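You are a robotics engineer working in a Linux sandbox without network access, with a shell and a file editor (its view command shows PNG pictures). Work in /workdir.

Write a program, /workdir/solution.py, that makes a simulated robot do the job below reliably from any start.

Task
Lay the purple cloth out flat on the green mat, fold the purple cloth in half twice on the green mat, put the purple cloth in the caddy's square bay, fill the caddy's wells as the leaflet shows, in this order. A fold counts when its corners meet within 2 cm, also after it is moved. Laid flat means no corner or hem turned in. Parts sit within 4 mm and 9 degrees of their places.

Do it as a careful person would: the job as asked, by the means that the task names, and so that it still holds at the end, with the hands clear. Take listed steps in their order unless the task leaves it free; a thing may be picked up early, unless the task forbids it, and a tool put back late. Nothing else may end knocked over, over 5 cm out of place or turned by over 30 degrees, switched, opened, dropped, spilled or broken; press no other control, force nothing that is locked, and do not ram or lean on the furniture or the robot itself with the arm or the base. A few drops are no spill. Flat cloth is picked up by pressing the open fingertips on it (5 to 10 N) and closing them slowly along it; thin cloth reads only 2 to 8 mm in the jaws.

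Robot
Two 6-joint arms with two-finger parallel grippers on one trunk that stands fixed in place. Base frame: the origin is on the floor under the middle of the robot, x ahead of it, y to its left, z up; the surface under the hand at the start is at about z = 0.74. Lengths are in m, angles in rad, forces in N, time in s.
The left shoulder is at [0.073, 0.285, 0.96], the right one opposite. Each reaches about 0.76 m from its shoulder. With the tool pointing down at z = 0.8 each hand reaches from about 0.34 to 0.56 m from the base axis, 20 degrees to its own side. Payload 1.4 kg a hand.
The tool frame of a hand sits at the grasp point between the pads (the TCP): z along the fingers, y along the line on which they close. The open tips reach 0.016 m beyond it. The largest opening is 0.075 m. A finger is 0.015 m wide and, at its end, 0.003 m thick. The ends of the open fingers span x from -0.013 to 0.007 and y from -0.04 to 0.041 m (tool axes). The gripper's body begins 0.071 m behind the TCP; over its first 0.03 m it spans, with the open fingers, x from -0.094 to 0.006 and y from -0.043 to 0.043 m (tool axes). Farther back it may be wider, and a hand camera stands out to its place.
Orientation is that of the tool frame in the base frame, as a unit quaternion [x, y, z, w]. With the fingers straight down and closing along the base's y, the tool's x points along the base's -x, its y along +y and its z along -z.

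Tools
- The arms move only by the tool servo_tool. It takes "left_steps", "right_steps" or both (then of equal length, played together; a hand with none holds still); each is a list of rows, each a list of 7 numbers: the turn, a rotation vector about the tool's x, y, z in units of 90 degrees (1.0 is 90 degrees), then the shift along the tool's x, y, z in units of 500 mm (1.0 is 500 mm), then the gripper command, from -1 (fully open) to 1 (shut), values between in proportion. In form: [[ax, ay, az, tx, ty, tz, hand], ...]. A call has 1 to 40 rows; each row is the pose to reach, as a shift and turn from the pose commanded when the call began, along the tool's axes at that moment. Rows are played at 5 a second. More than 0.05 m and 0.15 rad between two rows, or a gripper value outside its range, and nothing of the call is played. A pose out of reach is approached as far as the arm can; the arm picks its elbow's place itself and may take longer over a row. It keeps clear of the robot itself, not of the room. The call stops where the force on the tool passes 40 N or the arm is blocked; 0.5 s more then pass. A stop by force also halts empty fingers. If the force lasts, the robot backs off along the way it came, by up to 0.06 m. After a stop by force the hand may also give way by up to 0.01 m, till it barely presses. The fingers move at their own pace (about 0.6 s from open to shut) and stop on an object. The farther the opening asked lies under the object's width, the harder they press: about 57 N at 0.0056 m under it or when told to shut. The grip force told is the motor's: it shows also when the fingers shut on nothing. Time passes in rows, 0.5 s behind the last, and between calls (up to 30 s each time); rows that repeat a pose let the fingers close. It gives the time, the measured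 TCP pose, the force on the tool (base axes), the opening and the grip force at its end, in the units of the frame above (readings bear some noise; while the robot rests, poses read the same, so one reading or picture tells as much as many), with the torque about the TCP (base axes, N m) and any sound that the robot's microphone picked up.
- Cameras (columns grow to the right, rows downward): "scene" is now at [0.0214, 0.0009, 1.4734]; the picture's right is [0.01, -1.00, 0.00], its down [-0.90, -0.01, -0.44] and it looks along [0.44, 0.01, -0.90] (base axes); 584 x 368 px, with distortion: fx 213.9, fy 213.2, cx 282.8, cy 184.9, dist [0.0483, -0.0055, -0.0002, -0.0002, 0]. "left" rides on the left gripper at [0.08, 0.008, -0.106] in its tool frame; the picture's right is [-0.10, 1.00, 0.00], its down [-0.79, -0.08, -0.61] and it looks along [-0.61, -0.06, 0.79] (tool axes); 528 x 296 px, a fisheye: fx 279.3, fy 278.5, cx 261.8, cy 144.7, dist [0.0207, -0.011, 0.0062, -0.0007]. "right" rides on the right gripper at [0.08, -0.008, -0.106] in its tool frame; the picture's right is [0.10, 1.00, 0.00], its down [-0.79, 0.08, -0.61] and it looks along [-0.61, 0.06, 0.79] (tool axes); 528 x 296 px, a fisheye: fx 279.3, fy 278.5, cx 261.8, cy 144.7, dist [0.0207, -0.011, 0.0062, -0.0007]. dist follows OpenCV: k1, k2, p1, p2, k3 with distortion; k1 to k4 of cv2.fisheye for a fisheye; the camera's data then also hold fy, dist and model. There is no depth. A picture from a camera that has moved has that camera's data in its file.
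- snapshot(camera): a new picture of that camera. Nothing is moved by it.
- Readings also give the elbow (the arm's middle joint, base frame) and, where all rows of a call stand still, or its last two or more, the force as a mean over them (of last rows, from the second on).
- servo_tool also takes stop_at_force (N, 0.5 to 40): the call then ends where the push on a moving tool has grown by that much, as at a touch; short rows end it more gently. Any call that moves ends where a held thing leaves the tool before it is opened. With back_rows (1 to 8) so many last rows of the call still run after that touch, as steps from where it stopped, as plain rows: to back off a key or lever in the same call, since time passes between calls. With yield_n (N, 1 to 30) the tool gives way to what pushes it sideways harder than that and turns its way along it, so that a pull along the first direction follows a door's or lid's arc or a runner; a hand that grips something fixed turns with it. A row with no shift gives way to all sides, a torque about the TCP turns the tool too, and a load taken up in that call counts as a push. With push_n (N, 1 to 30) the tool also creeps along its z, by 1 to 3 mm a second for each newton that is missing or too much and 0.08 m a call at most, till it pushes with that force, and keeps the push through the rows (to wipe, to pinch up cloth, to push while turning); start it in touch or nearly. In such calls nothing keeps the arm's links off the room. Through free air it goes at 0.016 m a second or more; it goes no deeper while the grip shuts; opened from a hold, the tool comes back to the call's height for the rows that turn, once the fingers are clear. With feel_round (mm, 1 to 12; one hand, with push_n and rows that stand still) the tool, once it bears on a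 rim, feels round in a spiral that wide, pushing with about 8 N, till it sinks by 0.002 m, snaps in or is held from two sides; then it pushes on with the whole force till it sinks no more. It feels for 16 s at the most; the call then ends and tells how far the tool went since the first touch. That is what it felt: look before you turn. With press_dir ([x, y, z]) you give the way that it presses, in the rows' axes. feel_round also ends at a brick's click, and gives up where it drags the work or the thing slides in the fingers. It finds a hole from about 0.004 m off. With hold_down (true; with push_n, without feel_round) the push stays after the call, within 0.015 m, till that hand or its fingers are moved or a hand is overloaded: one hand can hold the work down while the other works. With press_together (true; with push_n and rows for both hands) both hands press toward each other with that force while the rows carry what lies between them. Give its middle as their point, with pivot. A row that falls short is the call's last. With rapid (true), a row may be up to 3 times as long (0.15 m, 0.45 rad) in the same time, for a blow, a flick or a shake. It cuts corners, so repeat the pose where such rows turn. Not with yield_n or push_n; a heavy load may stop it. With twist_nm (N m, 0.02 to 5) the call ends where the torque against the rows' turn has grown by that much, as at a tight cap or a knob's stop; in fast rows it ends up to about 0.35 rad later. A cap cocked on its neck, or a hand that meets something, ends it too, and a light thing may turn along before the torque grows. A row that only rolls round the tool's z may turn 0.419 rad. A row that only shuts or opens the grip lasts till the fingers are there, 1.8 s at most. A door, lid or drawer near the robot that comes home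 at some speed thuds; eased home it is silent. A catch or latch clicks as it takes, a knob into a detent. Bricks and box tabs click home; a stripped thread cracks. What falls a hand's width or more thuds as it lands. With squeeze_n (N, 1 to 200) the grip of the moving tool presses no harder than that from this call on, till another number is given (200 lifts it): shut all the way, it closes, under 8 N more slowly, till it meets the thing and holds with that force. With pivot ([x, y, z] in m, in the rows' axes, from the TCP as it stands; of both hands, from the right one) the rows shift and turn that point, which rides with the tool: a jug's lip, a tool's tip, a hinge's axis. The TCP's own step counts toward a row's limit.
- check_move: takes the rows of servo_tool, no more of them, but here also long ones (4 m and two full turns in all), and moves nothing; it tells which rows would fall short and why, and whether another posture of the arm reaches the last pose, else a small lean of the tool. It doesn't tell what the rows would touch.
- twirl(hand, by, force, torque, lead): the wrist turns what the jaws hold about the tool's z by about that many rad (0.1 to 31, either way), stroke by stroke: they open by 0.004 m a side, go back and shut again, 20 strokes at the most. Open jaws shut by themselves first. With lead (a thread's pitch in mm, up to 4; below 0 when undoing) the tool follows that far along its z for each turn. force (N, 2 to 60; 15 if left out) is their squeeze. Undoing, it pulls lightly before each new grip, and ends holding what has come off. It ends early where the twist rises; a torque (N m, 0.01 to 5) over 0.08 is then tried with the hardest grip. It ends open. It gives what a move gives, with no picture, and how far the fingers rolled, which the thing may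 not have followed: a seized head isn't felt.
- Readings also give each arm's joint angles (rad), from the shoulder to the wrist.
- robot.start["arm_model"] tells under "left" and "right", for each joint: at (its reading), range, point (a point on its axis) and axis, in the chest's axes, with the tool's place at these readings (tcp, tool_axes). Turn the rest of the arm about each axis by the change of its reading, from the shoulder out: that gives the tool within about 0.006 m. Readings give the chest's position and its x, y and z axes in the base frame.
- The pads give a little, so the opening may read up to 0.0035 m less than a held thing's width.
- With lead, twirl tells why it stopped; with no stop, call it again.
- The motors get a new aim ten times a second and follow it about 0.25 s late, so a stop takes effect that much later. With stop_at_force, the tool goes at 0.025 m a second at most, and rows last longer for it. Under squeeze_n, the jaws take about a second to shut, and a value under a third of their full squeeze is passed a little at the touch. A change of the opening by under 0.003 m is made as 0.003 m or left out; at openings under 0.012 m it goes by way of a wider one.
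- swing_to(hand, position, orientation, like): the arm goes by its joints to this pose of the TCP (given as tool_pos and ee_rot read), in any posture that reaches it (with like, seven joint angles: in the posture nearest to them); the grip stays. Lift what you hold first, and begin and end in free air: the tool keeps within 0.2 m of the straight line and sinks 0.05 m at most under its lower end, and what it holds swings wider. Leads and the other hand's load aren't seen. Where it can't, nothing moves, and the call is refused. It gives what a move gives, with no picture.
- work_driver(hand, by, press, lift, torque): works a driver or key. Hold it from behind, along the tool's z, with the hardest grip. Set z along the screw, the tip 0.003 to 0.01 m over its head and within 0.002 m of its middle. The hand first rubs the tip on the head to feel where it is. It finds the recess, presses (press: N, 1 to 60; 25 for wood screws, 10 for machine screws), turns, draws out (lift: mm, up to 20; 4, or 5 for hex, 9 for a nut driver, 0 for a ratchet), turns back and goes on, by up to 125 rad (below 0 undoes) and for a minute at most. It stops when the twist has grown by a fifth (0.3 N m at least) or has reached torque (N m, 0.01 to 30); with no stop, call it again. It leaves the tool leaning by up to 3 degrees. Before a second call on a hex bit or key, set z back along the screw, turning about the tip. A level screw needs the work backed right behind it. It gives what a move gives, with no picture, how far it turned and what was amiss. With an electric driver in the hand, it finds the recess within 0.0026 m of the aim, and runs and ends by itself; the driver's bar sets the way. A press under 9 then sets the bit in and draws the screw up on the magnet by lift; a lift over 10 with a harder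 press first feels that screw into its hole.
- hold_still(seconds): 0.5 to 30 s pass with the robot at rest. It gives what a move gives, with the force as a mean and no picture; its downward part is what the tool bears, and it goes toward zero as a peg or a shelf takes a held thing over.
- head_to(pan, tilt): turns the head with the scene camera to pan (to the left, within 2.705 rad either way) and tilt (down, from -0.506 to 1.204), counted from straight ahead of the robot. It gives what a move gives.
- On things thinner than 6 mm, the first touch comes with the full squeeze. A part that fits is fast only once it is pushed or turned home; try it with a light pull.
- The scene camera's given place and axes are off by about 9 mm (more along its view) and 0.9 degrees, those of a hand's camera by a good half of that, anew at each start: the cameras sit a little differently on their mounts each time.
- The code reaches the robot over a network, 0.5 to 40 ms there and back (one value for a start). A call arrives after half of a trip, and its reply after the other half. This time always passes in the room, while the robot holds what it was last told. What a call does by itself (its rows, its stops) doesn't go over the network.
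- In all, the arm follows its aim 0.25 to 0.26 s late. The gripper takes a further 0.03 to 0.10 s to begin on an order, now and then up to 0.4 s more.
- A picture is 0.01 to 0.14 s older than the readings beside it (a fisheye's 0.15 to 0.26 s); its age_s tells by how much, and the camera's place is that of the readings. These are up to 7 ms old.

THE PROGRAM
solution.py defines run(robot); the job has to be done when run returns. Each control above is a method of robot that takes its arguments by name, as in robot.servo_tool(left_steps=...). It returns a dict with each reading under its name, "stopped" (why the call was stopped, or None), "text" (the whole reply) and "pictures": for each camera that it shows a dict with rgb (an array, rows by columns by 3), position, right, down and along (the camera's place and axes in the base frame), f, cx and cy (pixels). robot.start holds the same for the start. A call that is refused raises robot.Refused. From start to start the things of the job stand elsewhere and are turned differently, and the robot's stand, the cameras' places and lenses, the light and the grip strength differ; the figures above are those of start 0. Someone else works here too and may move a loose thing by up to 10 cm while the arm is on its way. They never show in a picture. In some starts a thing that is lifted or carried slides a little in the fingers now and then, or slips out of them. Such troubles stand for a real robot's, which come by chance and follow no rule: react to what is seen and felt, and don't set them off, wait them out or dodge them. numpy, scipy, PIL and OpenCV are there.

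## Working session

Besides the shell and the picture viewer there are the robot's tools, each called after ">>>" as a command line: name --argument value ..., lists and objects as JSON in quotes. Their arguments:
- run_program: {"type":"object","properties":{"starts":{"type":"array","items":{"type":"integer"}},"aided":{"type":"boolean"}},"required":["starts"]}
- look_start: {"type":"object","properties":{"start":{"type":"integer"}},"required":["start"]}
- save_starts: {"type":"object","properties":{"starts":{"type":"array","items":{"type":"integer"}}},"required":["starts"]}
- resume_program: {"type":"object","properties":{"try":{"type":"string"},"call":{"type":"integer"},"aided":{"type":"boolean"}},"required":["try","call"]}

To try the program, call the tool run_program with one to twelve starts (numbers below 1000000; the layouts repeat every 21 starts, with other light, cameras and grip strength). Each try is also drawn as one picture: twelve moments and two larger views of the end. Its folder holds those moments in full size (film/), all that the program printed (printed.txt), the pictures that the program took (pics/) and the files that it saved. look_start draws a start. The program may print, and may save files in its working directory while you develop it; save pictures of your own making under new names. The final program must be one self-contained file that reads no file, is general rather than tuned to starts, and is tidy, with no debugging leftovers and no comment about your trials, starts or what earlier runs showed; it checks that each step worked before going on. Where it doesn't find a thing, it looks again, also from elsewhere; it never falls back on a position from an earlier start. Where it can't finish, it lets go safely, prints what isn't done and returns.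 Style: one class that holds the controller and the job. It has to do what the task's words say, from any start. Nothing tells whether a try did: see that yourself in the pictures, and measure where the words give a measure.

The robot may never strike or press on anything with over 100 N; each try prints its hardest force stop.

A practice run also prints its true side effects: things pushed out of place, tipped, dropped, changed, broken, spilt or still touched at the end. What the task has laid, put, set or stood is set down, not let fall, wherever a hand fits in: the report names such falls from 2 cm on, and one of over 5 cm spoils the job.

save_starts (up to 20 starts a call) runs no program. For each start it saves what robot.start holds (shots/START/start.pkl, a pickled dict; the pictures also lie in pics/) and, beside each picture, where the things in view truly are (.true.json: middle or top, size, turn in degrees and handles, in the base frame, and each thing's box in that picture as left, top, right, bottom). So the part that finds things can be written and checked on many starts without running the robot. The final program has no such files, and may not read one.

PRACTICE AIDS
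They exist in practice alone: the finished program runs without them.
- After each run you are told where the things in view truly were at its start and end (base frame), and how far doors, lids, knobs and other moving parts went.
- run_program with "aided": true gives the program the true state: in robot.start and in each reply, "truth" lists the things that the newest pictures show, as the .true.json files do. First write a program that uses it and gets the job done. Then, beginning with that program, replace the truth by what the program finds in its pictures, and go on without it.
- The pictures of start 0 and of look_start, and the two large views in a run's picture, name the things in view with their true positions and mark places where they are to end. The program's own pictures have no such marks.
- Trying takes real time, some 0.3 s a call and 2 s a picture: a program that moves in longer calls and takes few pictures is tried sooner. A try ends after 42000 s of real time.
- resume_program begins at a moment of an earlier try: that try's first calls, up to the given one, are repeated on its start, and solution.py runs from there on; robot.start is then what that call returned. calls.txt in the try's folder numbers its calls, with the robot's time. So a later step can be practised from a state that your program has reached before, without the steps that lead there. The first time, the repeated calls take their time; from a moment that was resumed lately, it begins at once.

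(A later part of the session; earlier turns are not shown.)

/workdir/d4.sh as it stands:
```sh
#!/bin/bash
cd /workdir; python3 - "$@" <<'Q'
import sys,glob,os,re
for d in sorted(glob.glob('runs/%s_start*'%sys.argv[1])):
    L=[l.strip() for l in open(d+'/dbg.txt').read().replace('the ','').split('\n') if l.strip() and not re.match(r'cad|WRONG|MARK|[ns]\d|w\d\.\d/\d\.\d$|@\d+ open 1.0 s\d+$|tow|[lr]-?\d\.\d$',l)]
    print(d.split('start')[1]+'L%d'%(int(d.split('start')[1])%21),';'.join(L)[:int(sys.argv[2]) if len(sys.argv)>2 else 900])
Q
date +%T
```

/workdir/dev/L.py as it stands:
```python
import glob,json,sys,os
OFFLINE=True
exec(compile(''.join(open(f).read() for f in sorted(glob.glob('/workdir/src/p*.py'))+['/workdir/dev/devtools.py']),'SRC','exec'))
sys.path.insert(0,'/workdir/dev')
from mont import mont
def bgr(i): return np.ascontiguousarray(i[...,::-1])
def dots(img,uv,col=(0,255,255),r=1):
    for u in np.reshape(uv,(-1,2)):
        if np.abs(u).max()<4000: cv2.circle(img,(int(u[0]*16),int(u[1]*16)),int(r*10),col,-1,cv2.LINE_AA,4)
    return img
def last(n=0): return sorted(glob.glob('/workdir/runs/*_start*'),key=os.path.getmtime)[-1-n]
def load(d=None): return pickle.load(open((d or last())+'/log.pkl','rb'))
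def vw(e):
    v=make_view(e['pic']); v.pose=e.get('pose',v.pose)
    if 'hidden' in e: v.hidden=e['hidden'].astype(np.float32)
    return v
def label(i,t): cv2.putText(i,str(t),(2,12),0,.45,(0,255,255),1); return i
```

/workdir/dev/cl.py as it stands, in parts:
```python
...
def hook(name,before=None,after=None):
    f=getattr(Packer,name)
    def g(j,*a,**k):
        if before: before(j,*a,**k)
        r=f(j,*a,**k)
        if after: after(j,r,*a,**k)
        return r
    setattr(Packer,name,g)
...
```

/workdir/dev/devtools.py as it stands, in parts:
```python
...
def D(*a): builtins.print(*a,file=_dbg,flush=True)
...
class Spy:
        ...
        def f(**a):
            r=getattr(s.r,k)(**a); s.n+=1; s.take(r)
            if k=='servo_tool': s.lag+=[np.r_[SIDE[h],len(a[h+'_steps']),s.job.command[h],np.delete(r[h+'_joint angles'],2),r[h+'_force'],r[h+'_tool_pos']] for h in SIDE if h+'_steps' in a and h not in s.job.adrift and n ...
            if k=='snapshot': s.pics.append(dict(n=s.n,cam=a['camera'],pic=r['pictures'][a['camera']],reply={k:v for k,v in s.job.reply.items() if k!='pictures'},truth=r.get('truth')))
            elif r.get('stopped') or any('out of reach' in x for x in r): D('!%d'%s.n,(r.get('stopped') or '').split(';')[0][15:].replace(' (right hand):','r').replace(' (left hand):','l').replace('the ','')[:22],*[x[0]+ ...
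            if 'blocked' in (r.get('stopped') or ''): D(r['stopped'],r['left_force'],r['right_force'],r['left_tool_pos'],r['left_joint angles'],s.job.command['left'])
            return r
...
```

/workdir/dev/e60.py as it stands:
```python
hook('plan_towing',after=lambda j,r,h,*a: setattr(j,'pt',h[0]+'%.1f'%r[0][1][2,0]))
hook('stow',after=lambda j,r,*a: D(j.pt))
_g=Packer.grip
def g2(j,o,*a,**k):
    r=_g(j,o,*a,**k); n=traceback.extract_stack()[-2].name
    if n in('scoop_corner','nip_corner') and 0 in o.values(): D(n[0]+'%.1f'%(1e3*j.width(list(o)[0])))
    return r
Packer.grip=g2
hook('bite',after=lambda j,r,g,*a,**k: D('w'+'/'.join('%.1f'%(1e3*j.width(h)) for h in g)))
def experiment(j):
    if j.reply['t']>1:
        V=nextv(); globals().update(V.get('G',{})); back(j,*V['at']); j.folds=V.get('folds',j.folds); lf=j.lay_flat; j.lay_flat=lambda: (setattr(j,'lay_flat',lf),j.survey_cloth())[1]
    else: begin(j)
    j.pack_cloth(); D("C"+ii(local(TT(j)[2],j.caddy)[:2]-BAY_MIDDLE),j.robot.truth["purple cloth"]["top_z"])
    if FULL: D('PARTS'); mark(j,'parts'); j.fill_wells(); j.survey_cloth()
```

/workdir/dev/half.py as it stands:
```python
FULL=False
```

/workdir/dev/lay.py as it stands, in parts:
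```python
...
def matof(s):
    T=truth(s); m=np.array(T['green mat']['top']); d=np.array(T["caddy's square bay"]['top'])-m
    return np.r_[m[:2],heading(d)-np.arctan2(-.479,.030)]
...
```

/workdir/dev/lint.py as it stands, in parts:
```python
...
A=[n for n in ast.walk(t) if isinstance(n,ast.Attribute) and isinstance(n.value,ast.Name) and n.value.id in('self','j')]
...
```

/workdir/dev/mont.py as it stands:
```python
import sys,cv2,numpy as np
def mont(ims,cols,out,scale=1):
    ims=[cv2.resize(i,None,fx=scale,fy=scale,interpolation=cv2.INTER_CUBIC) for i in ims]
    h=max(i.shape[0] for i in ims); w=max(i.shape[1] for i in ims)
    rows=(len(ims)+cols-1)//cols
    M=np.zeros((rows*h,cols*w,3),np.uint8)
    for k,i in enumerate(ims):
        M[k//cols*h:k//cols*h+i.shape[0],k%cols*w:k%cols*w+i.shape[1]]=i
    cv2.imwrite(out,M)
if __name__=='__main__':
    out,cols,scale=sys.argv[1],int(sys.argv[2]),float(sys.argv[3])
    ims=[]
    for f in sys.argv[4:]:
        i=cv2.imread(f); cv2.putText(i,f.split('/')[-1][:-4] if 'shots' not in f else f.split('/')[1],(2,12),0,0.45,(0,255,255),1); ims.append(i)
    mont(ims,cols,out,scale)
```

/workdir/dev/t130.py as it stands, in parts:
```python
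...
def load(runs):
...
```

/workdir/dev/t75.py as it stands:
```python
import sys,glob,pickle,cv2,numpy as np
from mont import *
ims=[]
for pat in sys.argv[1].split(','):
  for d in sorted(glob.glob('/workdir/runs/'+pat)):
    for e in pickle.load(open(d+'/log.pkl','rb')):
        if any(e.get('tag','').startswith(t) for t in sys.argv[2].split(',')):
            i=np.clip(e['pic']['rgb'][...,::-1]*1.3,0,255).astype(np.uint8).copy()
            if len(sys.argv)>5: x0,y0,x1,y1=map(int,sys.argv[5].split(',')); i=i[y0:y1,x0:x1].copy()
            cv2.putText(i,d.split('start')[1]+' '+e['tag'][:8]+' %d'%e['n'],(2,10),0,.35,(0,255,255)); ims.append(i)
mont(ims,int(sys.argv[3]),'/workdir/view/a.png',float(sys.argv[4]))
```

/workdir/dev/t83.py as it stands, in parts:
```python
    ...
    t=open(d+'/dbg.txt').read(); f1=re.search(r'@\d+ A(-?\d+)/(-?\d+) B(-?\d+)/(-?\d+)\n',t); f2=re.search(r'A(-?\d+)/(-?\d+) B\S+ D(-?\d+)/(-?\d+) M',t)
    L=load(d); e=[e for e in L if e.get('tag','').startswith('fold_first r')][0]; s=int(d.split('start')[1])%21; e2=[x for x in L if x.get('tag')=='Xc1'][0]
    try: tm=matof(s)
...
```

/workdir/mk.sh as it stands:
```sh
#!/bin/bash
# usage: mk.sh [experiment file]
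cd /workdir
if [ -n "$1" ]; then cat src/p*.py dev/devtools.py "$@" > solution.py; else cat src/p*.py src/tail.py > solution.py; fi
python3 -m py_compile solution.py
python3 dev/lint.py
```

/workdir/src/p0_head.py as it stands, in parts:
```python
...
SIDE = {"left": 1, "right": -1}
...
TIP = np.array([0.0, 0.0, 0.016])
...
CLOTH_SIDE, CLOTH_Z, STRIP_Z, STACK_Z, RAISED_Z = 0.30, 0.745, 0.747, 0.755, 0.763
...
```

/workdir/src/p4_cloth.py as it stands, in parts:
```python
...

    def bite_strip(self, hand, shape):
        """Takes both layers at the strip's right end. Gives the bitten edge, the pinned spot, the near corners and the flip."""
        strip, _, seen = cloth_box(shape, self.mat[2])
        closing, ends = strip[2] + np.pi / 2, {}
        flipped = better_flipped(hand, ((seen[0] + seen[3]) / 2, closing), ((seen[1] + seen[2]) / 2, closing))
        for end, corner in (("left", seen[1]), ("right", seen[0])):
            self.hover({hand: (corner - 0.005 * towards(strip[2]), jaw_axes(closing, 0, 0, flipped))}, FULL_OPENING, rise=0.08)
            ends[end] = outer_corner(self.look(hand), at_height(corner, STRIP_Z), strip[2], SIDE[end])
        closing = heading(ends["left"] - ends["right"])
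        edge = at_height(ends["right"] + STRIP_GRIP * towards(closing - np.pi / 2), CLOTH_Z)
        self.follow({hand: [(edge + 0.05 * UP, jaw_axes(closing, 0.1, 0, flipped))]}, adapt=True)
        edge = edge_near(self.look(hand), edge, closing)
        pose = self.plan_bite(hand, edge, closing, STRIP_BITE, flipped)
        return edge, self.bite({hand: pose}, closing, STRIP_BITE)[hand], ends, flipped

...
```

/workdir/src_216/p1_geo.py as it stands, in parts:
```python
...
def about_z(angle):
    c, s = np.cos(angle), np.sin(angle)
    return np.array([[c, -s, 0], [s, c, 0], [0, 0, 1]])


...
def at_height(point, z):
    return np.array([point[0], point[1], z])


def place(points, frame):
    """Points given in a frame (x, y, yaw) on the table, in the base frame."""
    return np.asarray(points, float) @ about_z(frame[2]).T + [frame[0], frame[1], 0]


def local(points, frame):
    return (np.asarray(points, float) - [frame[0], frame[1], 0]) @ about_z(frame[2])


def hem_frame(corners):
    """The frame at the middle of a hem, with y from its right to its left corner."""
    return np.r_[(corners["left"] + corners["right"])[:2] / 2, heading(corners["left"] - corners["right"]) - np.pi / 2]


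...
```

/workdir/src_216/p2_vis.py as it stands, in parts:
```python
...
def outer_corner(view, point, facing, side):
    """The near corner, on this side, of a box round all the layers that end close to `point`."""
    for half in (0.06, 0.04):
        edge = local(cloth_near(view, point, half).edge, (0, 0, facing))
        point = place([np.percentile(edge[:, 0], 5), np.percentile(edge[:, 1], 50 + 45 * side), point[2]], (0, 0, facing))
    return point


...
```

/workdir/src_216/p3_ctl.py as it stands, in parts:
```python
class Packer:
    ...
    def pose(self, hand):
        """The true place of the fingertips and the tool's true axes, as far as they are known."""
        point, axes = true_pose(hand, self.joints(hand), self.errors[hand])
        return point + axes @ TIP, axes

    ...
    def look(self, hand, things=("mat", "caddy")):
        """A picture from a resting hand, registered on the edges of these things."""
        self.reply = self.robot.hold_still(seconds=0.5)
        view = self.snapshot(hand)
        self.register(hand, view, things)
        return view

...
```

```bash
cd /workdir && ./d4.sh 221 | sed 's/ fix=[^ ]* tip=[^;]*//; s/K tip=[^;]*;//' | cut -c1-300
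```

```text
546L0 @106 A0/15 B0/10;w7.6;K c5=157.9 sur=8.0;@145 A4/13 B0/10 D9/7 M14;w7.9;b -1/-1 0/0 -3/-2;t -6/-1 1/-1 -1/-1;@173 A-4/11 B0/8 D4/3 M12;C(-76 62) 0.78
547L1 @109 A0/13 B-1/8;w6.6;K c5=159.1 sur=3.8;@142 A7/12 B-1/9 D7/-8 M20;w9.0;b -2/0 0/0 -2/0;t 1/-2 2/-7 6/2;@170 A6/10 B1/1 D10/-6 M16;C(-63 77) 0.779
552L6 @106 A-2/8 B-5/5;w8.0;K c5=157.0 sur=0.3;@138 A6/11 B-5/5 D2/-11 M22;w8.7;b -2/-1 0/0 -1/-1;t -1/4 0/0 9/7;@168 A2/14 B-5/5 D9/-4 M19;C(-61 73) 0.779
557L11 @109 A4/12 B-1/9;w6.3;K c5=161.0 sur=7.1;@148 A-2/7 B2/7 D-2/-2 M10;w8.5;b -1/-1 0/0 -4/-2;t -3/3 -1/0 4/7;@176 A-6/10 B-1/8 D-3/3 M12;C(-90 54) 0.782
558L12 @108 A-2/15 B-3/10;w6.2;K c5=154.2 sur=6.0;@142 A0/8 B-3/9 D-4/2 M9;w8.7;b -1/-1 0/0 -1/-1;t 2/6 4/1 8/4;@171 A1/13 B1/10 D4/5 M13;C(-60 71) 0.781
559L13 !51 3l force on tool passe;@107 A-2/10 B-4/5;w6.5;K c5=158.7 sur=3.4;@139 A1/5 B0/8 D1/0 M8;w8.1;b -1/-2 0/0 -4/-6;t -3/-1 4/0 5/5;@166 A-4/2 B4/8 D2/0 M10;C(-70 73) 0.781
562L16 @110 A-1/16 B0/12;w6.2;K c5=155.5 sur=9.6;@150 A5/4 B-1/11 D-1/4 M11;w8.9;b -1/-1 0/0 -1/-3;t -8/-1 0/0 1/1;@177 A-5/3 B-2/12 D-2/2 M12;C(-73 62) 0.779
564L18 @109 A-9/16 B-6/12;w6.7;K c5=151.4 sur=9.1;@151 A-7/3 B-5/14 D4/6 M15;w9.2;b -3/1 0/1 -4/1;t -4/-2 0/2 -4/-3;@180 A-14/2 B-5/17 D-5/4 M18;C(-63 63) 0.786
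566L20 @110 A0/15 B-3/12;w5.4;K c5=150.8 sur=8.9;@146 A-5/-1 B-3/13 D1/2 M14;w8.8;b -2/-3 1/0 -3/-3;t -3/-1 -1/-4 2/-4;@174 A-10/-5 B-3/9 D0/-4 M16;C(-75 65) 0.779
567L0 !73  l:arm can't tak;@79 open 0.99 s282;@108 A-3/8 B-7/1;w7.7;K c5=147.6 sur=0.0;@150 A-2/10 B-6/2 D-10/-6 M18;w8.4;b -1/-1 -1/-1 -1/-1;t -1/0 2/0 3/2;@178 A-4/10 B-5/1 D-10/-5 M16;C(-66 70) 0.78
578L11 @107 A-8/13 B-2/11;w4.3;K c5=157.9 sur=8.4;@147 A24/6 B-2/12 D9/2 M27;w9.0;b -2/1 0/1 2/-2;t -9/-2 3/-2 5/2;@175 A13/7 B2/12 D13/5 M15;C(-80 64) 0.784
587L20 @106 A0/17 B-1/14;w6.7;K c5=155.2 sur=9.8;@143 A2/4 B0/12 D-4/2 M12;w8.0;b -2/-1 0/0 -3/-6;t -5/-2 0/-2 4/-4;@170 A-6/1 B-1/10 D-4/-6 M16;C(-82 64) 0.778
14:37:28
```

```bash
cd /workdir/dev && cat lay.py; grep -n "def keep" -A8 devtools.py; grep -n "def hem_spot" -A8 ../src/*.py | cut -d- -f3-; grep -n "def outer_corner" -A22 ../src/p2_vis.py | cut -d- -f2-; grep -n "def corner_near" -A14 ../src/p2_vis.py | cut -d- -f2-; grep -n "def hem_frame" -A5 ../src/*.py | cut -d- -f3-; python3 t75.py 221_start552,221_start567,221_start587 fold_first 2 1.0
```

```text
from L import *
def truth(s):
    t=json.load(open(f'/workdir/shots/{s}/pics/000_scene.true.json'))
    return {x['name']:x for x in (t if isinstance(t,list) else t['things'])}
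def matof(s):
    T=truth(s); m=np.array(T['green mat']['top']); d=np.array(T["caddy's square bay"]['top'])-m
    return np.r_[m[:2],heading(d)-np.arctan2(-.479,.030)]
if __name__=='__main__':
  for s in range(21):
    try: m=matof(s)
    except Exception as e: m=matof(s+21)
    P=lambda x,y: place([x,y,0],m)
    print(s,np.round(m,2),'R: nr %.2f mr %.2f fr %.2f nl %.2f nm %.2f'%tuple(distance('right',P(*p)) for p in[(-.21,-.21),(-.06,-.21),(.09,-.21),(-.21,.09),(-.21,-.06)]),' L: nr %.2f fr %.2f nl %.2f fl %.2f bay %.2f'%tuple(distance('left',P(*p)) for p in[(-.21,-.21),(.09,-.21),(-.21,.09),(.09,.09),(.03,-.479)]),'Rbay %.2f'%distance('right',P(.03,-.479)), 'nl x %.2f'%P(-.21,.09)[0])
  for roll in (0,.8,1.57):
    o=[]
    for lean in np.arange(0,1.4,.2):
        R=tool_axes(0,lean,roll); r=max(x for x in np.arange(.2,.9,.005) if inverse('right',(np.array([.06+x,-.3,.745])-R@TIP,R))[1]>.05); o.append(round(r,3))
    print(roll,o)
30:def keep(j,view,tag=''):
31-    [e for e in j.robot.pics if e['pic']['rgb'] is view.rgb][0].update(pose=view.pose,tag=tag,hidden=view.hidden>0,tool=getattr(view,'tool',None),mat=j.mat,caddy=j.caddy); return view
32-def true_mat(j):
33-    T=j.robot.truth; m=np.array(T['green mat']['top']); d=np.array(T["caddy's square bay"]['top'])-m
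34-    if not hasattr(j,'tm'): j.tm=np.r_[m[:2],heading(d)-np.arctan2(-.479,.030)]
35-    return j.tm
36-def mine(j,P): return place(local(P,true_mat(j)),j.mat)
37-def cloth(j,tag=''):
38-    keep(j,j.scene(),tag); c=j.robot.truth.get('purple cloth')
../src/p1_geo.py:60:def hem_spot(hand, offset, facing):
    """The spot that lies at `offset` from a hem's corner, as seen from the hem's middle (x into the cloth)."""
    x, y, _ = offset @ about_z(facing)
    return np.array([x, y + SIDE[hand] * CLOTH_SIDE / 2, 0])


def towing_track(start, trailing, end, oversteer):
    """Stations (x, y, heading of the tail) for towing the folded cloth down the y axis so that it arrives straight."""
    head, track = at_height(start, 0), []
269:def outer_corner(view, point, facing, side):
    """The near corner, on this side, of a box round all the layers that end close to `point`."""
    for half in (0.06, 0.04):
        edge = local(cloth_near(view, point, half).edge, (0, 0, facing))
        point = place([np.percentile(edge[:, 0], 5), np.percentile(edge[:, 1], 50 + 45 * side), point[2]], (0, 0, facing))
    return point


def edge_near(view, point, inward):
    """Where a line through `point` along the heading `inward` enters the cloth."""
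    edge = local(cloth_near(view, point, 0.035).edge, (*point[:2], inward))
    return point + np.percentile(edge[np.argsort(np.abs(edge[:, 1]))[:32], 0], 20) * towards(inward)


def corner_at(corner, z):
    """The corner moved along its line of sight to another height."""
    ray = corner.point - corner.eye
    return corner._replace(point=corner.eye + ray * (z - corner.eye[2]) / ray[2])


def cloth_box(shape, yaw):
    """The smallest box round the cloth: its frame, its sides, and the cloth's own corners in it.

259:def corner_near(view, point, outward, within=0.035):
    """The cloth's corner that points `outward` close to `point`."""
    costs = [(np.linalg.norm(corner.point - point) + 0.3 * corner.share, corner)
             for corner in cloth_near(view, point).corners
             if corner.outward @ outward > 0.6 and np.linalg.norm(corner.point - point) < within]
    if not costs:
        raise Trouble("a corner of the cloth is not where it was expected")
    return min(costs, key=lambda entry: entry[0])[1]


def outer_corner(view, point, facing, side):
    """The near corner, on this side, of a box round all the layers that end close to `point`."""
    for half in (0.06, 0.04):
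        edge = local(cloth_near(view, point, half).edge, (0, 0, facing))
        point = place([np.percentile(edge[:, 0], 5), np.percentile(edge[:, 1], 50 + 45 * side), point[2]], (0, 0, facing))
../src/p1_geo.py:55:def hem_frame(corners):
    """The frame at the middle of a hem, with y from its right to its left corner."""
    return np.r_[(corners["left"] + corners["right"])[:2] / 2, heading(corners["left"] - corners["right"]) - np.pi / 2]


def hem_spot(hand, offset, facing):
```

View /workdir/view/a.png

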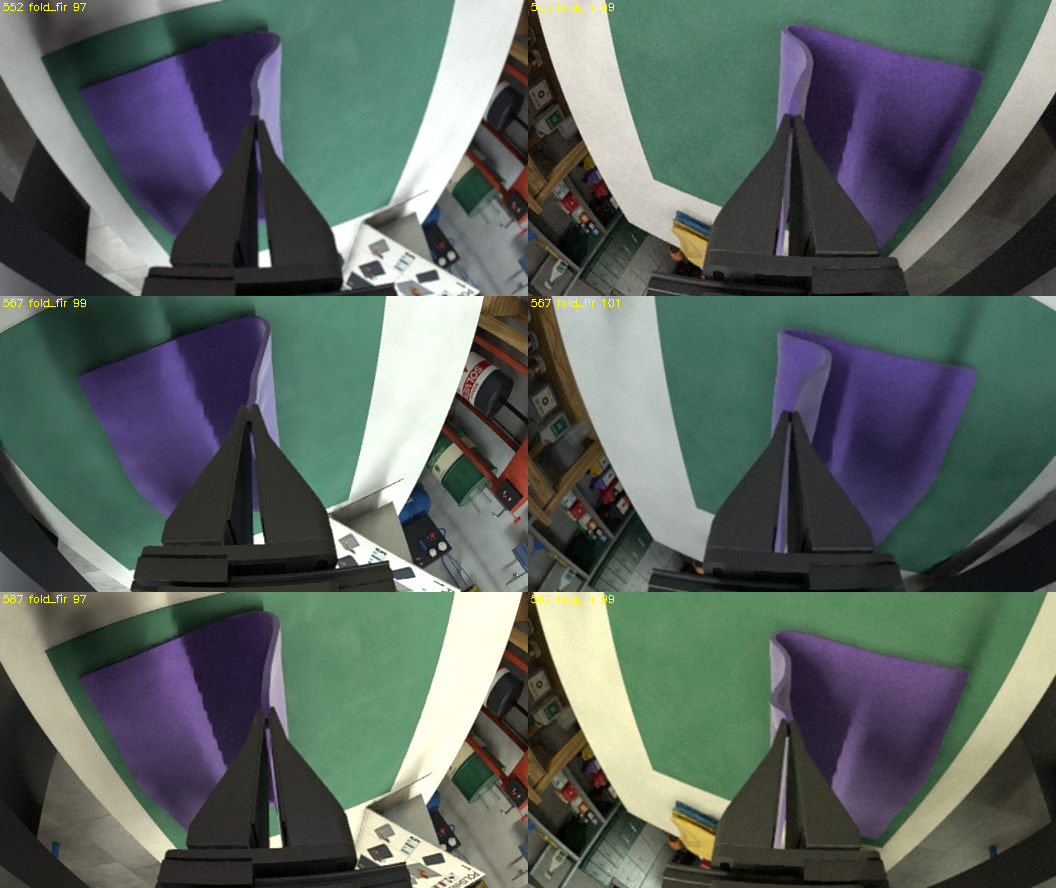

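```bash
cd /workdir/dev && sed -n 1,29p devtools.py && cat > t132.py <<'Q'
from lay import *
import re,pickle,os
np.set_printoptions(precision=1,suppress=True,linewidth=200)
C=pickle.load(open('t132.pkl','rb')) if os.path.exists('t132.pkl') else {}
for r in sys.argv[1].split(','):
  for d in sorted(glob.glob('/workdir/runs/%s_*'%r)):
    if d in C: continue
    s=int(d.split('start')[1])
    try: tm=matof(s%21)
    except Exception: tm=matof(s%21+21)
    Lg=load(d); i=max(k for k,e in enumerate(Lg) if e.get('tag','').startswith('fold_first')); E=Lg[i-1:i+1]; F=next(e for e in Lg[i:] if e.get('tag','').startswith('Xc1'))
    TT=lambda e: place(local([x for x in e['truth'] if x['name']=='purple cloth'][0]['own_corners'],tm),e['mat'])
    T=TT(E[1]); hem=hem_frame({'left':T[2],'right':T[3]}); loc=lambda p:1e3*local(p,hem)
    l=outer_corner(vw(E[0]),at_height(T[2],CLOTH_Z),hem[2],1); rr=outer_corner(vw(E[1]),at_height(T[3],CLOTH_Z),hem[2],-1)
    tip=[loc(e['tool'][0]+e['tool'][1]@TIP) for e in E]; U=loc(TT(F)); T=loc(T)
    C[d]=np.r_[int(r),s,(loc(l)-T[2])[:2],(loc(rr)-T[3])[:2],T[1]-tip[0],T[0]-tip[1],(U[2]-T[2])[:2],(U[3]-T[3])[:2],(U[1]-U[2])[:2],(U[0]-U[3])[:2],tip[0][1],tip[1][1],T[2,1]-T[3,1]]
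pickle.dump(C,open('t132.pkl','wb'))
X=np.array(list(C.values())); N='elx ely erx ery Bx By Bz Ax Ay Az dCx dCy dDx dDy fBx fBy fAx fAy tl tr wid'.split()
long=np.isin(X[:,1]%21,[0,1,6,11,12,13,16,18,20]); X[:,[17,19]]-=np.where(X[:,0]<220,10.5,np.where(long,12.2,8.5))[:,None]
for s in long,~long:
    Y=X[s,2:]; builtins.print(' '.join('%s %.1f±%.1f(%.1f,%.1f)'%(n,y.mean(),y.std(),np.corrcoef(y,Y[:,15]+Y[:,17])[0,1],np.corrcoef(y,Y[:,16])[0,1]) for n,y in zip(N,Y.T)))
Q
python3 t132.py 213,214,216,217,218,220,221
```

```text
# ======== development harness ========
import pickle, os, sys, time, traceback
np.set_printoptions(precision=4,suppress=True,linewidth=170)
_dbg=open('dbg.txt','w') if not globals().get('OFFLINE') else sys.stdout
import builtins
def D(*a): builtins.print(*a,file=_dbg,flush=True)
if not globals().get('OFFLINE'): print=lambda t: D(t.replace('Trying again, as ','')[:-1])
class Spy:
    def __init__(s,robot): s.r=robot; s.start=robot.start; s.Refused=robot.Refused; s.n=0; s.pics=[]; s.lag=[]; s.truth={}; s.take(robot.start); s.job=None
    def take(s,r):
        for t in r.get('truth') or []: s.truth[t['name']]=t
    def __getattr__(s,k):
        def f(**a):
            r=getattr(s.r,k)(**a); s.n+=1; s.take(r)
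            if k=='servo_tool': s.lag+=[np.r_[SIDE[h],len(a[h+'_steps']),s.job.command[h],np.delete(r[h+'_joint angles'],2),r[h+'_force'],r[h+'_tool_pos']] for h in SIDE if h+'_steps' in a and h not in s.job.adrift and not r['stopped']]
            if k=='snapshot': s.pics.append(dict(n=s.n,cam=a['camera'],pic=r['pictures'][a['camera']],reply={k:v for k,v in s.job.reply.items() if k!='pictures'},truth=r.get('truth')))
            elif r.get('stopped') or any('out of reach' in x for x in r): D('!%d'%s.n,(r.get('stopped') or '').split(';')[0][15:].replace(' (right hand):','r').replace(' (left hand):','l').replace('the ','')[:22],*[x[0]+':'+r[x].split(': ')[-1].replace('the arm would ','')[:17] for x in r if 'out of reach' in x])
            if 'blocked' in (r.get('stopped') or ''): D(r['stopped'],r['left_force'],r['right_force'],r['left_tool_pos'],r['left_joint angles'],s.job.command['left'])
            return r
        return f
def state(j): return {k:({PARTS.index(p):f for p,f in v.items()} if k=='poses' else [PARTS.index(p) for p in v] if k=='seated' else v) for k,v in j.__dict__.items() if k not in('robot','reply','held','ruled_out','lost','last_view','lay_flat','bite')}
def mark(j,tag):
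    pickle.dump(state(j),open(f'state_{tag}.pkl','wb')); D('MARK',tag,j.robot.n,'t',round(j.reply['t']))
def restore(j,path):
    j.adrift=set(); j.__dict__.update(pickle.load(open(path,'rb')))
    j.poses={PARTS[i]:f for i,f in j.poses.items()}; j.poses.update({PARTS[i]:(f,np.eye(3)) for i,f in j.__dict__.pop('feet',{}).items()}); j.seated=[PARTS[i] for i in j.seated]
    if j.gaze is None: j.gaze=j.pan=heading(place([0,-.2,0],j.mat))
    if 'aim' in j.__dict__: j.command={h:inverse(h,p)[0] for h,p in j.__dict__.pop('aim').items()}
elx -1.6±0.7(0.1,0.2) ely -0.3±0.5(0.2,-0.0) erx -3.4±0.8(0.2,0.1) ery 1.0±0.7(0.1,-0.0) Bx -1.4±1.4(-0.4,-0.1) By 9.7±1.8(-0.3,-0.1) Bz 8.1±3.1(0.5,0.1) Ax -1.1±1.0(-0.3,0.4) Ay -1.0±2.3(-0.0,-0.0) Az 5.0±2.1(0.3,-0.3) dCx -0.0±0.4(0.0,0.2) dCy -0.0±0.2(-0.1,-0.1) dDx 0.3±1.2(0.4,0.4) dDy -0.2±0.4(-0.2,-0.2) fBx -3.4±2.5(0.3,0.0) fBy -3.7±3.3(1.0,-0.1) fAx -0.3±2.5(-0.1,1.0) fAy 1.1±3.0(1.0,-0.1) tl 140.5±4.2(-0.6,-0.1) tr -135.2±4.3(-0.5,-0.1) wid 299.6±0.8(-0.2,0.1)
elx -1.8±1.2(-0.1,0.2) ely 0.3±0.7(0.0,-0.1) erx -3.1±0.8(-0.1,0.3) ery 1.2±0.5(0.2,-0.1) Bx -2.0±0.9(-0.1,0.0) By 8.9±2.8(0.5,-0.4) Bz 8.8±1.8(-0.2,-0.2) Ax -3.7±1.1(-0.3,0.3) Ay -2.6±1.6(-0.1,0.5) Az 5.2±1.5(0.3,-0.3) dCx -0.1±0.6(0.1,0.1) dCy 0.0±0.5(0.1,-0.3) dDx 0.2±0.4(0.4,-0.3) dDy -0.2±0.4(-0.2,0.0) fBx -1.4±3.5(0.4,-0.0) fBy -1.9±3.1(1.0,-0.3) fAx 1.9±6.3(-0.3,1.0) fAy 3.7±3.6(1.0,-0.3) tl 136.0±5.1(-0.4,0.0) tr -136.3±5.3(-0.2,-0.1) wid 299.6±1.0(-0.2,0.3)
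```

```bash
cd /workdir && cat > dev/e90.py <<'Q'
def _st(j,r,goals,*a):
    f=sys._getframe(2)
    if f.f_code.co_name!='fold_first': return
    hem,hold,aside=[f.f_locals[k] for k in('hem','hold','aside')]; L=lambda p:1e3*local(p,hem); row=[1e3*aside]
    for h,i in (('left',1),('right',0)):
        est=L(j.pose(h)[0]); keepe=j.errors[h],list(j.sightings[h]); v=j.look(h); j.errors[h],j.sightings[h]=keepe
        tip=L(v.tool[0]+v.tool[1]@TIP); T=L(TT(j))
        row+=[1e3*(hold[h][0][1]-aside-.15*SIDE[h]),*(est-L(goals[h])),*(tip-est),*(T[i]-tip),*(T[i]-T[3-i])[:2],*np.array(j.reply[h+'_force'])@about_z(hem[2])]
    D('ROW',*['%.1f'%x for x in row])
hook('settle',after=_st)
class Done(Exception): pass
def _stop(j,*a): raise Done
hook('fold_second',before=_stop)
_ex=experiment
def experiment(j):
    with suppress(Done): _ex(j)
Q
cat > dev/t133.py <<'Q'
import glob,re,sys,numpy as np
np.set_printoptions(precision=1,suppress=True,linewidth=220)
X=[]
for r in sys.argv[1].split(','):
  for d in sorted(glob.glob('/workdir/runs/%s_*/dbg.txt'%r)):
    t=open(d).read(); s=int(d.split('start')[1].split('/')[0]); row=re.findall(r'^ROW (.*)$',t,re.M); f=re.findall(r'^@\d+ A(\S+)/(\S+) B(\S+)/(\S+)$',t,re.M)
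    if row and f: X.append([s,*map(float,row[-1].split()),*map(float,f[-1])])
X=np.array(X); F=lambda v:'/'.join('%.0f'%x for x in v)
if __name__=='__main__':
  print('start aside | spot follow model corner-tip gap force | ... | after A B')
  for x in X: print(int(x[0]),'L%d'%(x[0]%21),x[1],*['| %.0f %s %s %s g%s F%s'%(y[0],F(y[1:4]),F(y[4:7]),F(y[7:10]),F(y[10:12]),F(y[12:15])) for y in (x[2:17],x[17:32])],'| B',F(x[34:36]),'A',F(x[32:34]))
Q
./mk.sh dev/cl.py dev/pa.py dev/ca.py dev/half.py dev/e60.py dev/e90.py
```

```text
NO ATTR pt 2209
```

>>> run_program --starts '[588,589,590,591,593,594,600,602,603,605,606,608]' --aided true

```text
start 588: the program ran to its end; ended at 199 s after 124 calls; force stops 0; side effects: none; picture: runs/222_start588/film.png
truly, at the start (base frame, m): purple cloth middle [0.394, -0.103, 0.749], its own corners [[0.497, -0.137, 0.762], [0.211, -0.103, 0.766], [0.267, -0.099, 0.748], [0.549, -0.03, 0.743]], 43% lying open; green mat top [0.376, 0.191, 0.741], turned -77.0 degrees; caddy's square bay top [0.517, -0.268, 0.745], turned -77.0 degrees; wax tin middle [0.316, -0.39, 0.76], turned 96.0 degrees; chrome paste tin middle [0.383, -0.455, 0.76], turned -109.0 degrees; alloy polish bottle middle [0.378, -0.337, 0.782], turned -143.0 degrees; touch-up paint bottle middle [0.245, -0.412, 0.77], turned -130.0 degrees; visor spray bottle middle [0.303, -0.475, 0.785], turned 6.0 degrees; saddle soap bottle middle [0.279, -0.329, 0.78], turned 141.0 degrees; spoke brush middle [0.241, -0.201, 0.777], turned -31.0 degrees
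truly, at the end (base frame, m):

start 589: the program ran to its end; ended at 195 s after 116 calls; force stops 0; side effects: none; picture: runs/222_start589/film.png
truly, at the start (base frame, m): purple cloth middle [0.424, -0.208, 0.749], its own corners [[0.522, -0.254, 0.762], [0.242, -0.185, 0.766], [0.299, -0.187, 0.748], [0.587, -0.154, 0.743]], 43% lying open; green mat top [0.443, 0.086, 0.741], turned -84.0 degrees; caddy's square bay top [0.526, -0.386, 0.745], turned -84.0 degrees; wax tin middle [0.265, -0.42, 0.76], turned 27.0 degrees; chrome paste tin middle [0.364, -0.424, 0.76], turned 151.0 degrees; alloy polish bottle middle [0.278, -0.541, 0.782], turned 158.0 degrees; touch-up paint bottle middle [0.348, -0.5, 0.77], turned -160.0 degrees; visor spray bottle middle [0.312, -0.651, 0.785], turned 32.0 degrees; saddle soap bottle middle [0.374, -0.335, 0.78], turned 28.0 degrees; spoke brush middle [0.405, -0.608, 0.777], turned 71.0 degrees; caddy middle [0.532, -0.446, 0.755], turned -84.0 degrees
truly, at the end (base frame, m):

start 590: the program ran to its end; ended at 194 s after 116 calls; force stops 0; side effects: none; picture: runs/222_start590/film.png
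truly, at the start (base frame, m): purple cloth middle [0.501, 0.01, 0.749], its own corners [[0.594, -0.045, 0.762], [0.322, 0.05, 0.766], [0.378, 0.042, 0.748], [0.668, 0.048, 0.743]], 43% lying open; green mat top [0.548, 0.301, 0.741], turned -89.0 degrees; caddy's square bay top [0.585, -0.177, 0.745], turned -89.0 degrees; wax tin middle [0.412, -0.128, 0.76], turned -57.0 degrees; chrome paste tin middle [0.372, -0.392, 0.76], turned -126.0 degrees; alloy polish bottle middle [0.427, -0.319, 0.782], turned -61.0 degrees; touch-up paint bottle middle [0.361, -0.295, 0.77], turned 110.0 degrees; visor spray bottle middle [0.364, -0.221, 0.785], turned -42.0 degrees; saddle soap bottle middle [0.31, -0.083, 0.78], turned 64.0 degrees; spoke brush middle [0.422, -0.212, 0.777], turned 42.0 degrees; caddy middle [0.586, -0.238, 0.755], turned -89.0 degrees
truly, at the end (base frame, m):

start 591: the program ran to its end; ended at 205 s after 122 calls; force stops 1, the hardest at 40 N; side effects: none; picture: runs/222_start591/film.png
truly, at the start (base frame, m): purple cloth middle [0.547, 0.027, 0.749], its own corners [[0.631, -0.041, 0.762], [0.375, 0.091, 0.766], [0.43, 0.075, 0.748], [0.718, 0.041, 0.743]], 43% lying open; green mat top [0.633, 0.309, 0.741], turned -97.0 degrees; caddy's square bay top [0.605, -0.17, 0.745], turned -97.0 degrees; wax tin middle [0.457, -0.186, 0.76], turned -97.0 degrees; chrome paste tin middle [0.376, -0.358, 0.76], turned -109.0 degrees; alloy polish bottle middle [0.419, -0.284, 0.782], turned -168.0 degrees; touch-up paint bottle middle [0.451, -0.083, 0.77], turned -45.0 degrees; visor spray bottle middle [0.367, -0.117, 0.785], turned 2.0 degrees; saddle soap bottle middle [0.354, -0.186, 0.78],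 turned 33.0 degrees; spoke brush middle [0.329, -0.271, 0.777], turned 82.0 degrees
truly, at the end (base frame, m):

start 593: the program ran to its end; ended at 190 s after 113 calls; force stops 0; side effects: none; picture: runs/222_start593/film.png
truly, at the start (base frame, m): purple cloth middle [0.496, 0.03, 0.749], its own corners [[0.598, -0.005, 0.762], [0.313, 0.033, 0.766], [0.369, 0.037, 0.748], [0.652, 0.101, 0.743]], 43% lying open; green mat top [0.483, 0.324, 0.741], turned -77.0 degrees; caddy's square bay top [0.617, -0.136, 0.745], turned -77.0 degrees; wax tin middle [0.435, -0.325, 0.76], turned 78.0 degrees; chrome paste tin middle [0.519, -0.397, 0.76], turned 119.0 degrees; alloy polish bottle middle [0.332, -0.085, 0.782], turned -128.0 degrees; touch-up paint bottle middle [0.457, -0.171, 0.77], turned 120.0 degrees; visor spray bottle middle [0.402, -0.161, 0.785], turned -155.0 degrees; saddle soap bottle middle [0.453, -0.089, 0.78], turned -150.0 degrees; spoke brush middle [0.43, -0.229, 0.777], turned -91.0 degrees
truly, at the end (base frame, m):

start 594: the program ran to its end; ended at 188 s after 113 calls; force stops 0; side effects: none; picture: runs/222_start594/film.png
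truly, at the start (base frame, m): purple cloth middle [0.402, -0.211, 0.749], its own corners [[0.491, -0.272, 0.762], [0.225, -0.161, 0.766], [0.281, -0.172, 0.748], [0.571, -0.183, 0.743]], 43% lying open; green mat top [0.465, 0.076, 0.741], turned -92.0 degrees; caddy's square bay top [0.475, -0.403, 0.745], turned -92.0 degrees; wax tin middle [0.285, -0.437, 0.76], turned 117.0 degrees; chrome paste tin middle [0.298, -0.593, 0.76], turned 167.0 degrees; alloy polish bottle middle [0.216, -0.639, 0.782], turned -40.0 degrees; touch-up paint bottle middle [0.237, -0.309, 0.77], turned 69.0 degrees; visor spray bottle middle [0.25, -0.529, 0.785], turned 114.0 degrees; saddle soap bottle middle [0.312, -0.524, 0.78], turned -96.0 degrees; spoke brush middle [0.217, -0.38, 0.777], turned -76.0 degrees; caddy middle [0.473, -0.464, 0.755], turned -92.0 degrees; polishing kit leaflet middle [0.704, -0.385, 0.873], turned -90.0 degrees
truly, at the end (base frame, m):

start 600: the program ran to its end; ended at 188 s after 115 calls; force stops 0; side effects: none; picture: runs/222_start600/film.png
truly, at the start (base frame, m): purple cloth middle [0.425, -0.22, 0.749], its own corners [[0.515, -0.279, 0.762], [0.247, -0.174, 0.766], [0.303, -0.184, 0.748], [0.593, -0.188, 0.743]], 43% lying open; green mat top [0.481, 0.069, 0.741], turned -91.0 degrees; caddy's square bay top [0.502, -0.41, 0.745], turned -91.0 degrees; wax tin middle [0.354, -0.432, 0.76], turned -89.0 degrees; chrome paste tin middle [0.328, -0.62, 0.76], turned 100.0 degrees; alloy polish bottle middle [0.352, -0.337, 0.782], turned -26.0 degrees; touch-up paint bottle middle [0.353, -0.501, 0.77], turned -58.0 degrees; visor spray bottle middle [0.259, -0.597, 0.785], turned 107.0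 degrees; saddle soap bottle middle [0.26, -0.447, 0.78], turned 88.0 degrees; spoke brush middle [0.245, -0.385, 0.777], turned -16.0 degrees; caddy middle [0.501, -0.471, 0.755], turned -91.0 degrees
truly, at the end (base frame, m):

start 602: the program ran to its end; ended at 237 s after 143 calls; force stops 1, the hardest at 52 N; side effects: none; picture: runs/222_start602/film.png
truly, at the start (base frame, m): purple cloth middle [0.511, 0.047, 0.749], its own corners [[0.604, -0.008, 0.762], [0.332, 0.086, 0.766], [0.388, 0.079, 0.748], [0.678, 0.085, 0.743]], 43% lying open; green mat top [0.557, 0.338, 0.741], turned -89.0 degrees; caddy's square bay top [0.596, -0.14, 0.745], turned -89.0 degrees; wax tin middle [0.418, -0.08, 0.76], turned -17.0 degrees; chrome paste tin middle [0.442, -0.241, 0.76], turned 85.0 degrees; alloy polish bottle middle [0.447, -0.323, 0.782], turned -72.0 degrees; touch-up paint bottle middle [0.341, -0.212, 0.77], turned 87.0 degrees; visor spray bottle middle [0.353, -0.359, 0.785], turned 80.0 degrees; saddle soap bottle middle [0.401, -0.165, 0.78], turned -20.0 degrees; spoke brush middle [0.331, -0.023, 0.777], turned 53.0 degrees; caddy middle [0.597, -0.201, 0.755], turned -89.0 degrees
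truly, at the end (base frame, m):

start 603: the program ran to its end; ended at 209 s after 117 calls; force stops 0; side effects: none; picture: runs/222_start603/film.png
truly, at the start (base frame, m): purple cloth middle [0.52, 0.054, 0.749], its own corners [[0.604, -0.013, 0.762], [0.348, 0.118, 0.766], [0.402, 0.103, 0.748], [0.69, 0.069, 0.743]], 43% lying open; green mat top [0.606, 0.336, 0.741], turned -97.0 degrees; caddy's square bay top [0.577, -0.143, 0.745], turned -97.0 degrees; wax tin middle [0.334, -0.17, 0.76], turned -175.0 degrees; chrome paste tin middle [0.393, -0.343, 0.76], turned -31.0 degrees; alloy polish bottle middle [0.401, -0.262, 0.782], turned 119.0 degrees; touch-up paint bottle middle [0.326, -0.303, 0.77], turned -99.0 degrees; visor spray bottle middle [0.313, -0.243, 0.785], turned 140.0 degrees; saddle soap bottle middle [0.358, -0.074, 0.78], turned 42.0 degrees; spoke brush middle [0.417, -0.145, 0.777], turned -44.0 degrees
truly, at the end (base frame, m):

start 605: the program ran to its end; ended at 209 s after 120 calls; force stops 0; side effects: none; picture: runs/222_start605/film.png
truly, at the start (base frame, m): purple cloth middle [0.489, 0.094, 0.749], its own corners [[0.573, 0.027, 0.762], [0.317, 0.157, 0.766], [0.371, 0.142, 0.748], [0.659, 0.109, 0.743]], 43% lying open; green mat top [0.574, 0.376, 0.741], turned -97.0 degrees; caddy's square bay top [0.547, -0.103, 0.745], turned -97.0 degrees; wax tin middle [0.394, -0.046, 0.76], turned 115.0 degrees; chrome paste tin middle [0.305, -0.214, 0.76], turned 105.0 degrees; alloy polish bottle middle [0.362, -0.145, 0.782], turned 16.0 degrees; touch-up paint bottle middle [0.297, -0.124, 0.77], turned 53.0 degrees; visor spray bottle middle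 [0.376, -0.301, 0.785], turned -156.0 degrees; saddle soap bottle middle [0.306, -0.041, 0.78], turned -69.0 degrees; spoke brush middle [0.387, -0.239, 0.777], turned -69.0 degrees; caddy middle [0.54, -0.163, 0.755], turned -97.0 degrees
truly, at the end (base frame, m):

start 606: the program ran to its end; ended at 200 s after 116 calls; force stops 0; side effects: none; picture: runs/222_start606/film.png
truly, at the start (base frame, m): purple cloth middle [0.411, -0.176, 0.749], its own corners [[0.506, -0.225, 0.762], [0.229, -0.147, 0.766], [0.286, -0.151, 0.748], [0.575, -0.127, 0.743]], 43% lying open; green mat top [0.439, 0.118, 0.741], turned -85.0 degrees; caddy's square bay top [0.506, -0.357, 0.745], turned -85.0 degrees; wax tin middle [0.338, -0.324, 0.76], turned -78.0 degrees; chrome paste tin middle [0.366, -0.425, 0.76], turned -81.0 degrees; alloy polish bottle middle [0.304, -0.437, 0.782], turned -162.0 degrees; touch-up paint bottle middle [0.307, -0.499, 0.77], turned 21.0 degrees; visor spray bottle middle [0.368, -0.494, 0.785], turned -38.0 degrees; saddle soap bottle middle [0.232, -0.352, 0.78], turned 24.0 degrees; spoke brush middle [0.323, -0.564, 0.777], turned 166.0 degrees
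truly, at the end (base frame, m):

start 608: the program ran to its end; ended at 211 s after 120 calls; force stops 0; side effects: none; picture: runs/222_start608/film.png
truly, at the start (base frame, m): purple cloth middle [0.516, -0.191, 0.749], its own corners [[0.617, -0.229, 0.762], [0.333, -0.183, 0.766], [0.389, -0.181, 0.748], [0.674, -0.124, 0.743]], 43% lying open; green mat top [0.511, 0.104, 0.741], turned -79.0 degrees; caddy's square bay top [0.631, -0.36, 0.745], turned -79.0 degrees; wax tin middle [0.493, -0.434, 0.76], turned -71.0 degrees; chrome paste tin middle [0.487, -0.528, 0.76], turned -114.0 degrees; alloy polish bottle middle [0.471, -0.35, 0.782], turned 72.0 degrees; touch-up paint bottle middle [0.429, -0.458, 0.77], turned 133.0 degrees; visor spray bottle middle [0.402, -0.535, 0.785], turned 51.0 degrees; saddle soap bottle middle [0.359, -0.311, 0.78], turned 93.0 degrees; spoke brush middle [0.479, -0.603, 0.777], turned 114.0 degrees; caddy middle [0.643, -0.42, 0.755], turned -79.0 degrees
truly, at the end (base frame, m):
```

```bash
cd /workdir && python3 dev/t133.py 222
```

```text
start aside | spot follow model corner-tip gap force | ... | after A B
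588 L0 11.2 | -9 1/-2/1 -0/-1/-0 0/6/10 g7/8 F2/-2/-0 | 10 1/4/2 -1/1/0 -2/-2/4 g13/22 F1/2/-1 | B 0/6 A -2/10
589 L1 12.5 | -9 0/-4/0 1/-2/-1 -3/12/9 g6/11 F0/-2/-0 | 9 -2/2/-1 -0/-0/1 -2/-1/3 g13/22 F-0/2/-1 | B -2/9 A 1/14
590 L2 8.7 | -12 -4/-4/-2 0/-1/-0 -3/10/6 g0/4 F-2/-2/2 | 10 2/3/0 1/-1/-1 -4/-2/7 g14/20 F1/4/-1 | B -3/6 A -1/13
591 L3 12.5 | -12 -2/-2/-2 2/-1/-2 -3/10/8 g5/12 F-2/-3/2 | 11 -2/-0/-0 2/-1/1 -1/1/2 g15/24 F-1/-3/1 | B 2/8 A 5/9
593 L5 8.7 | -12 -0/-2/0 1/-1/-2 -2/10/8 g6/8 F-0/-1/1 | 9 0/-2/-0 4/2/-2 -2/-2/3 g17/17 F3/2/-1 | B 2/10 A 9/17
594 L6 12.5 | -9 2/-3/1 1/-1/-0 -4/10/10 g5/10 F0/-2/2 | 8 1/3/2 -0/-1/1 -2/0/4 g14/22 F-0/0/-2 | B -5/7 A 1/12
600 L12 12.5 | -8 -1/-2/-0 0/-2/-1 -4/10/9 g2/12 F-0/-2/1 | 9 -1/1/2 -1/0/-0 -2/-3/6 g11/20 F-0/3/0 | B -6/2 A -2/8
602 L14 8.3 | -11 -2/-4/-1 1/-2/-1 -5/10/11 g0/3 F-1/-4/2 | 12 1/5/1 -0/0/-1 -6/-13/10 g9/12 F2/6/-1 | B -6/3 A 3/7
603 L15 8.9 | -14 -2/-2/-2 -1/-3/1 -4/12/7 g2/5 F-2/-2/1 | 10 -1/1/0 7/1/-2 -2/-1/3 g19/20 F2/5/0 | B -5/5 A 7/9
605 L17 9.0 | -10 -2/-2/-1 -0/-1/0 -4/8/8 g3/7 F-1/-2/1 | 8 -2/3/0 3/-1/-0 -1/-0/1 g13/22 F2/5/-1 | B -2/8 A -9/14
606 L18 12.5 | -9 0/-3/-0 1/-1/0 -4/6/9 g4/9 F-0/-1/1 | 10 -2/3/1 -1/-0/0 -3/-4/7 g10/21 F0/3/-0 | B -5/8 A -1/10
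608 L20 12.5 | -9 -0/-2/1 -0/-1/-0 -4/8/9 g3/12 F1/-3/-1 | 11 0/2/0 1/1/0 -2/-1/4 g14/26 F1/3/0 | B -4/12 A 0/15
```

```bash
cd /workdir/dev && cat > t134.py <<'Q'
import sys,glob,pickle,cv2,numpy as np
from mont import *
ims=[]
for pat in sys.argv[1].split(','):
  for d in sorted(glob.glob('/workdir/runs/*_start'+pat))[-1:]:
    L=pickle.load(open(d+'/log.pkl','rb')); g=lambda t:[e for e in L if e.get('tag','').startswith(t)]
    for e in g('take_near_hem r')[-1],g('fold_first r')[-1],g('bite_strip')[-2]:
        i=np.clip(e['pic']['rgb'][:200,110:420,::-1]*1.3,0,255).astype(np.uint8).copy()
        cv2.putText(i,pat,(2,10),0,.35,(0,255,255)); ims.append(i)
mont(ims,6,'/workdir/view/a.png',.8)
Q
python3 t134.py 540,528,542,488,498,513,493,563
```

```text
(no output)
```

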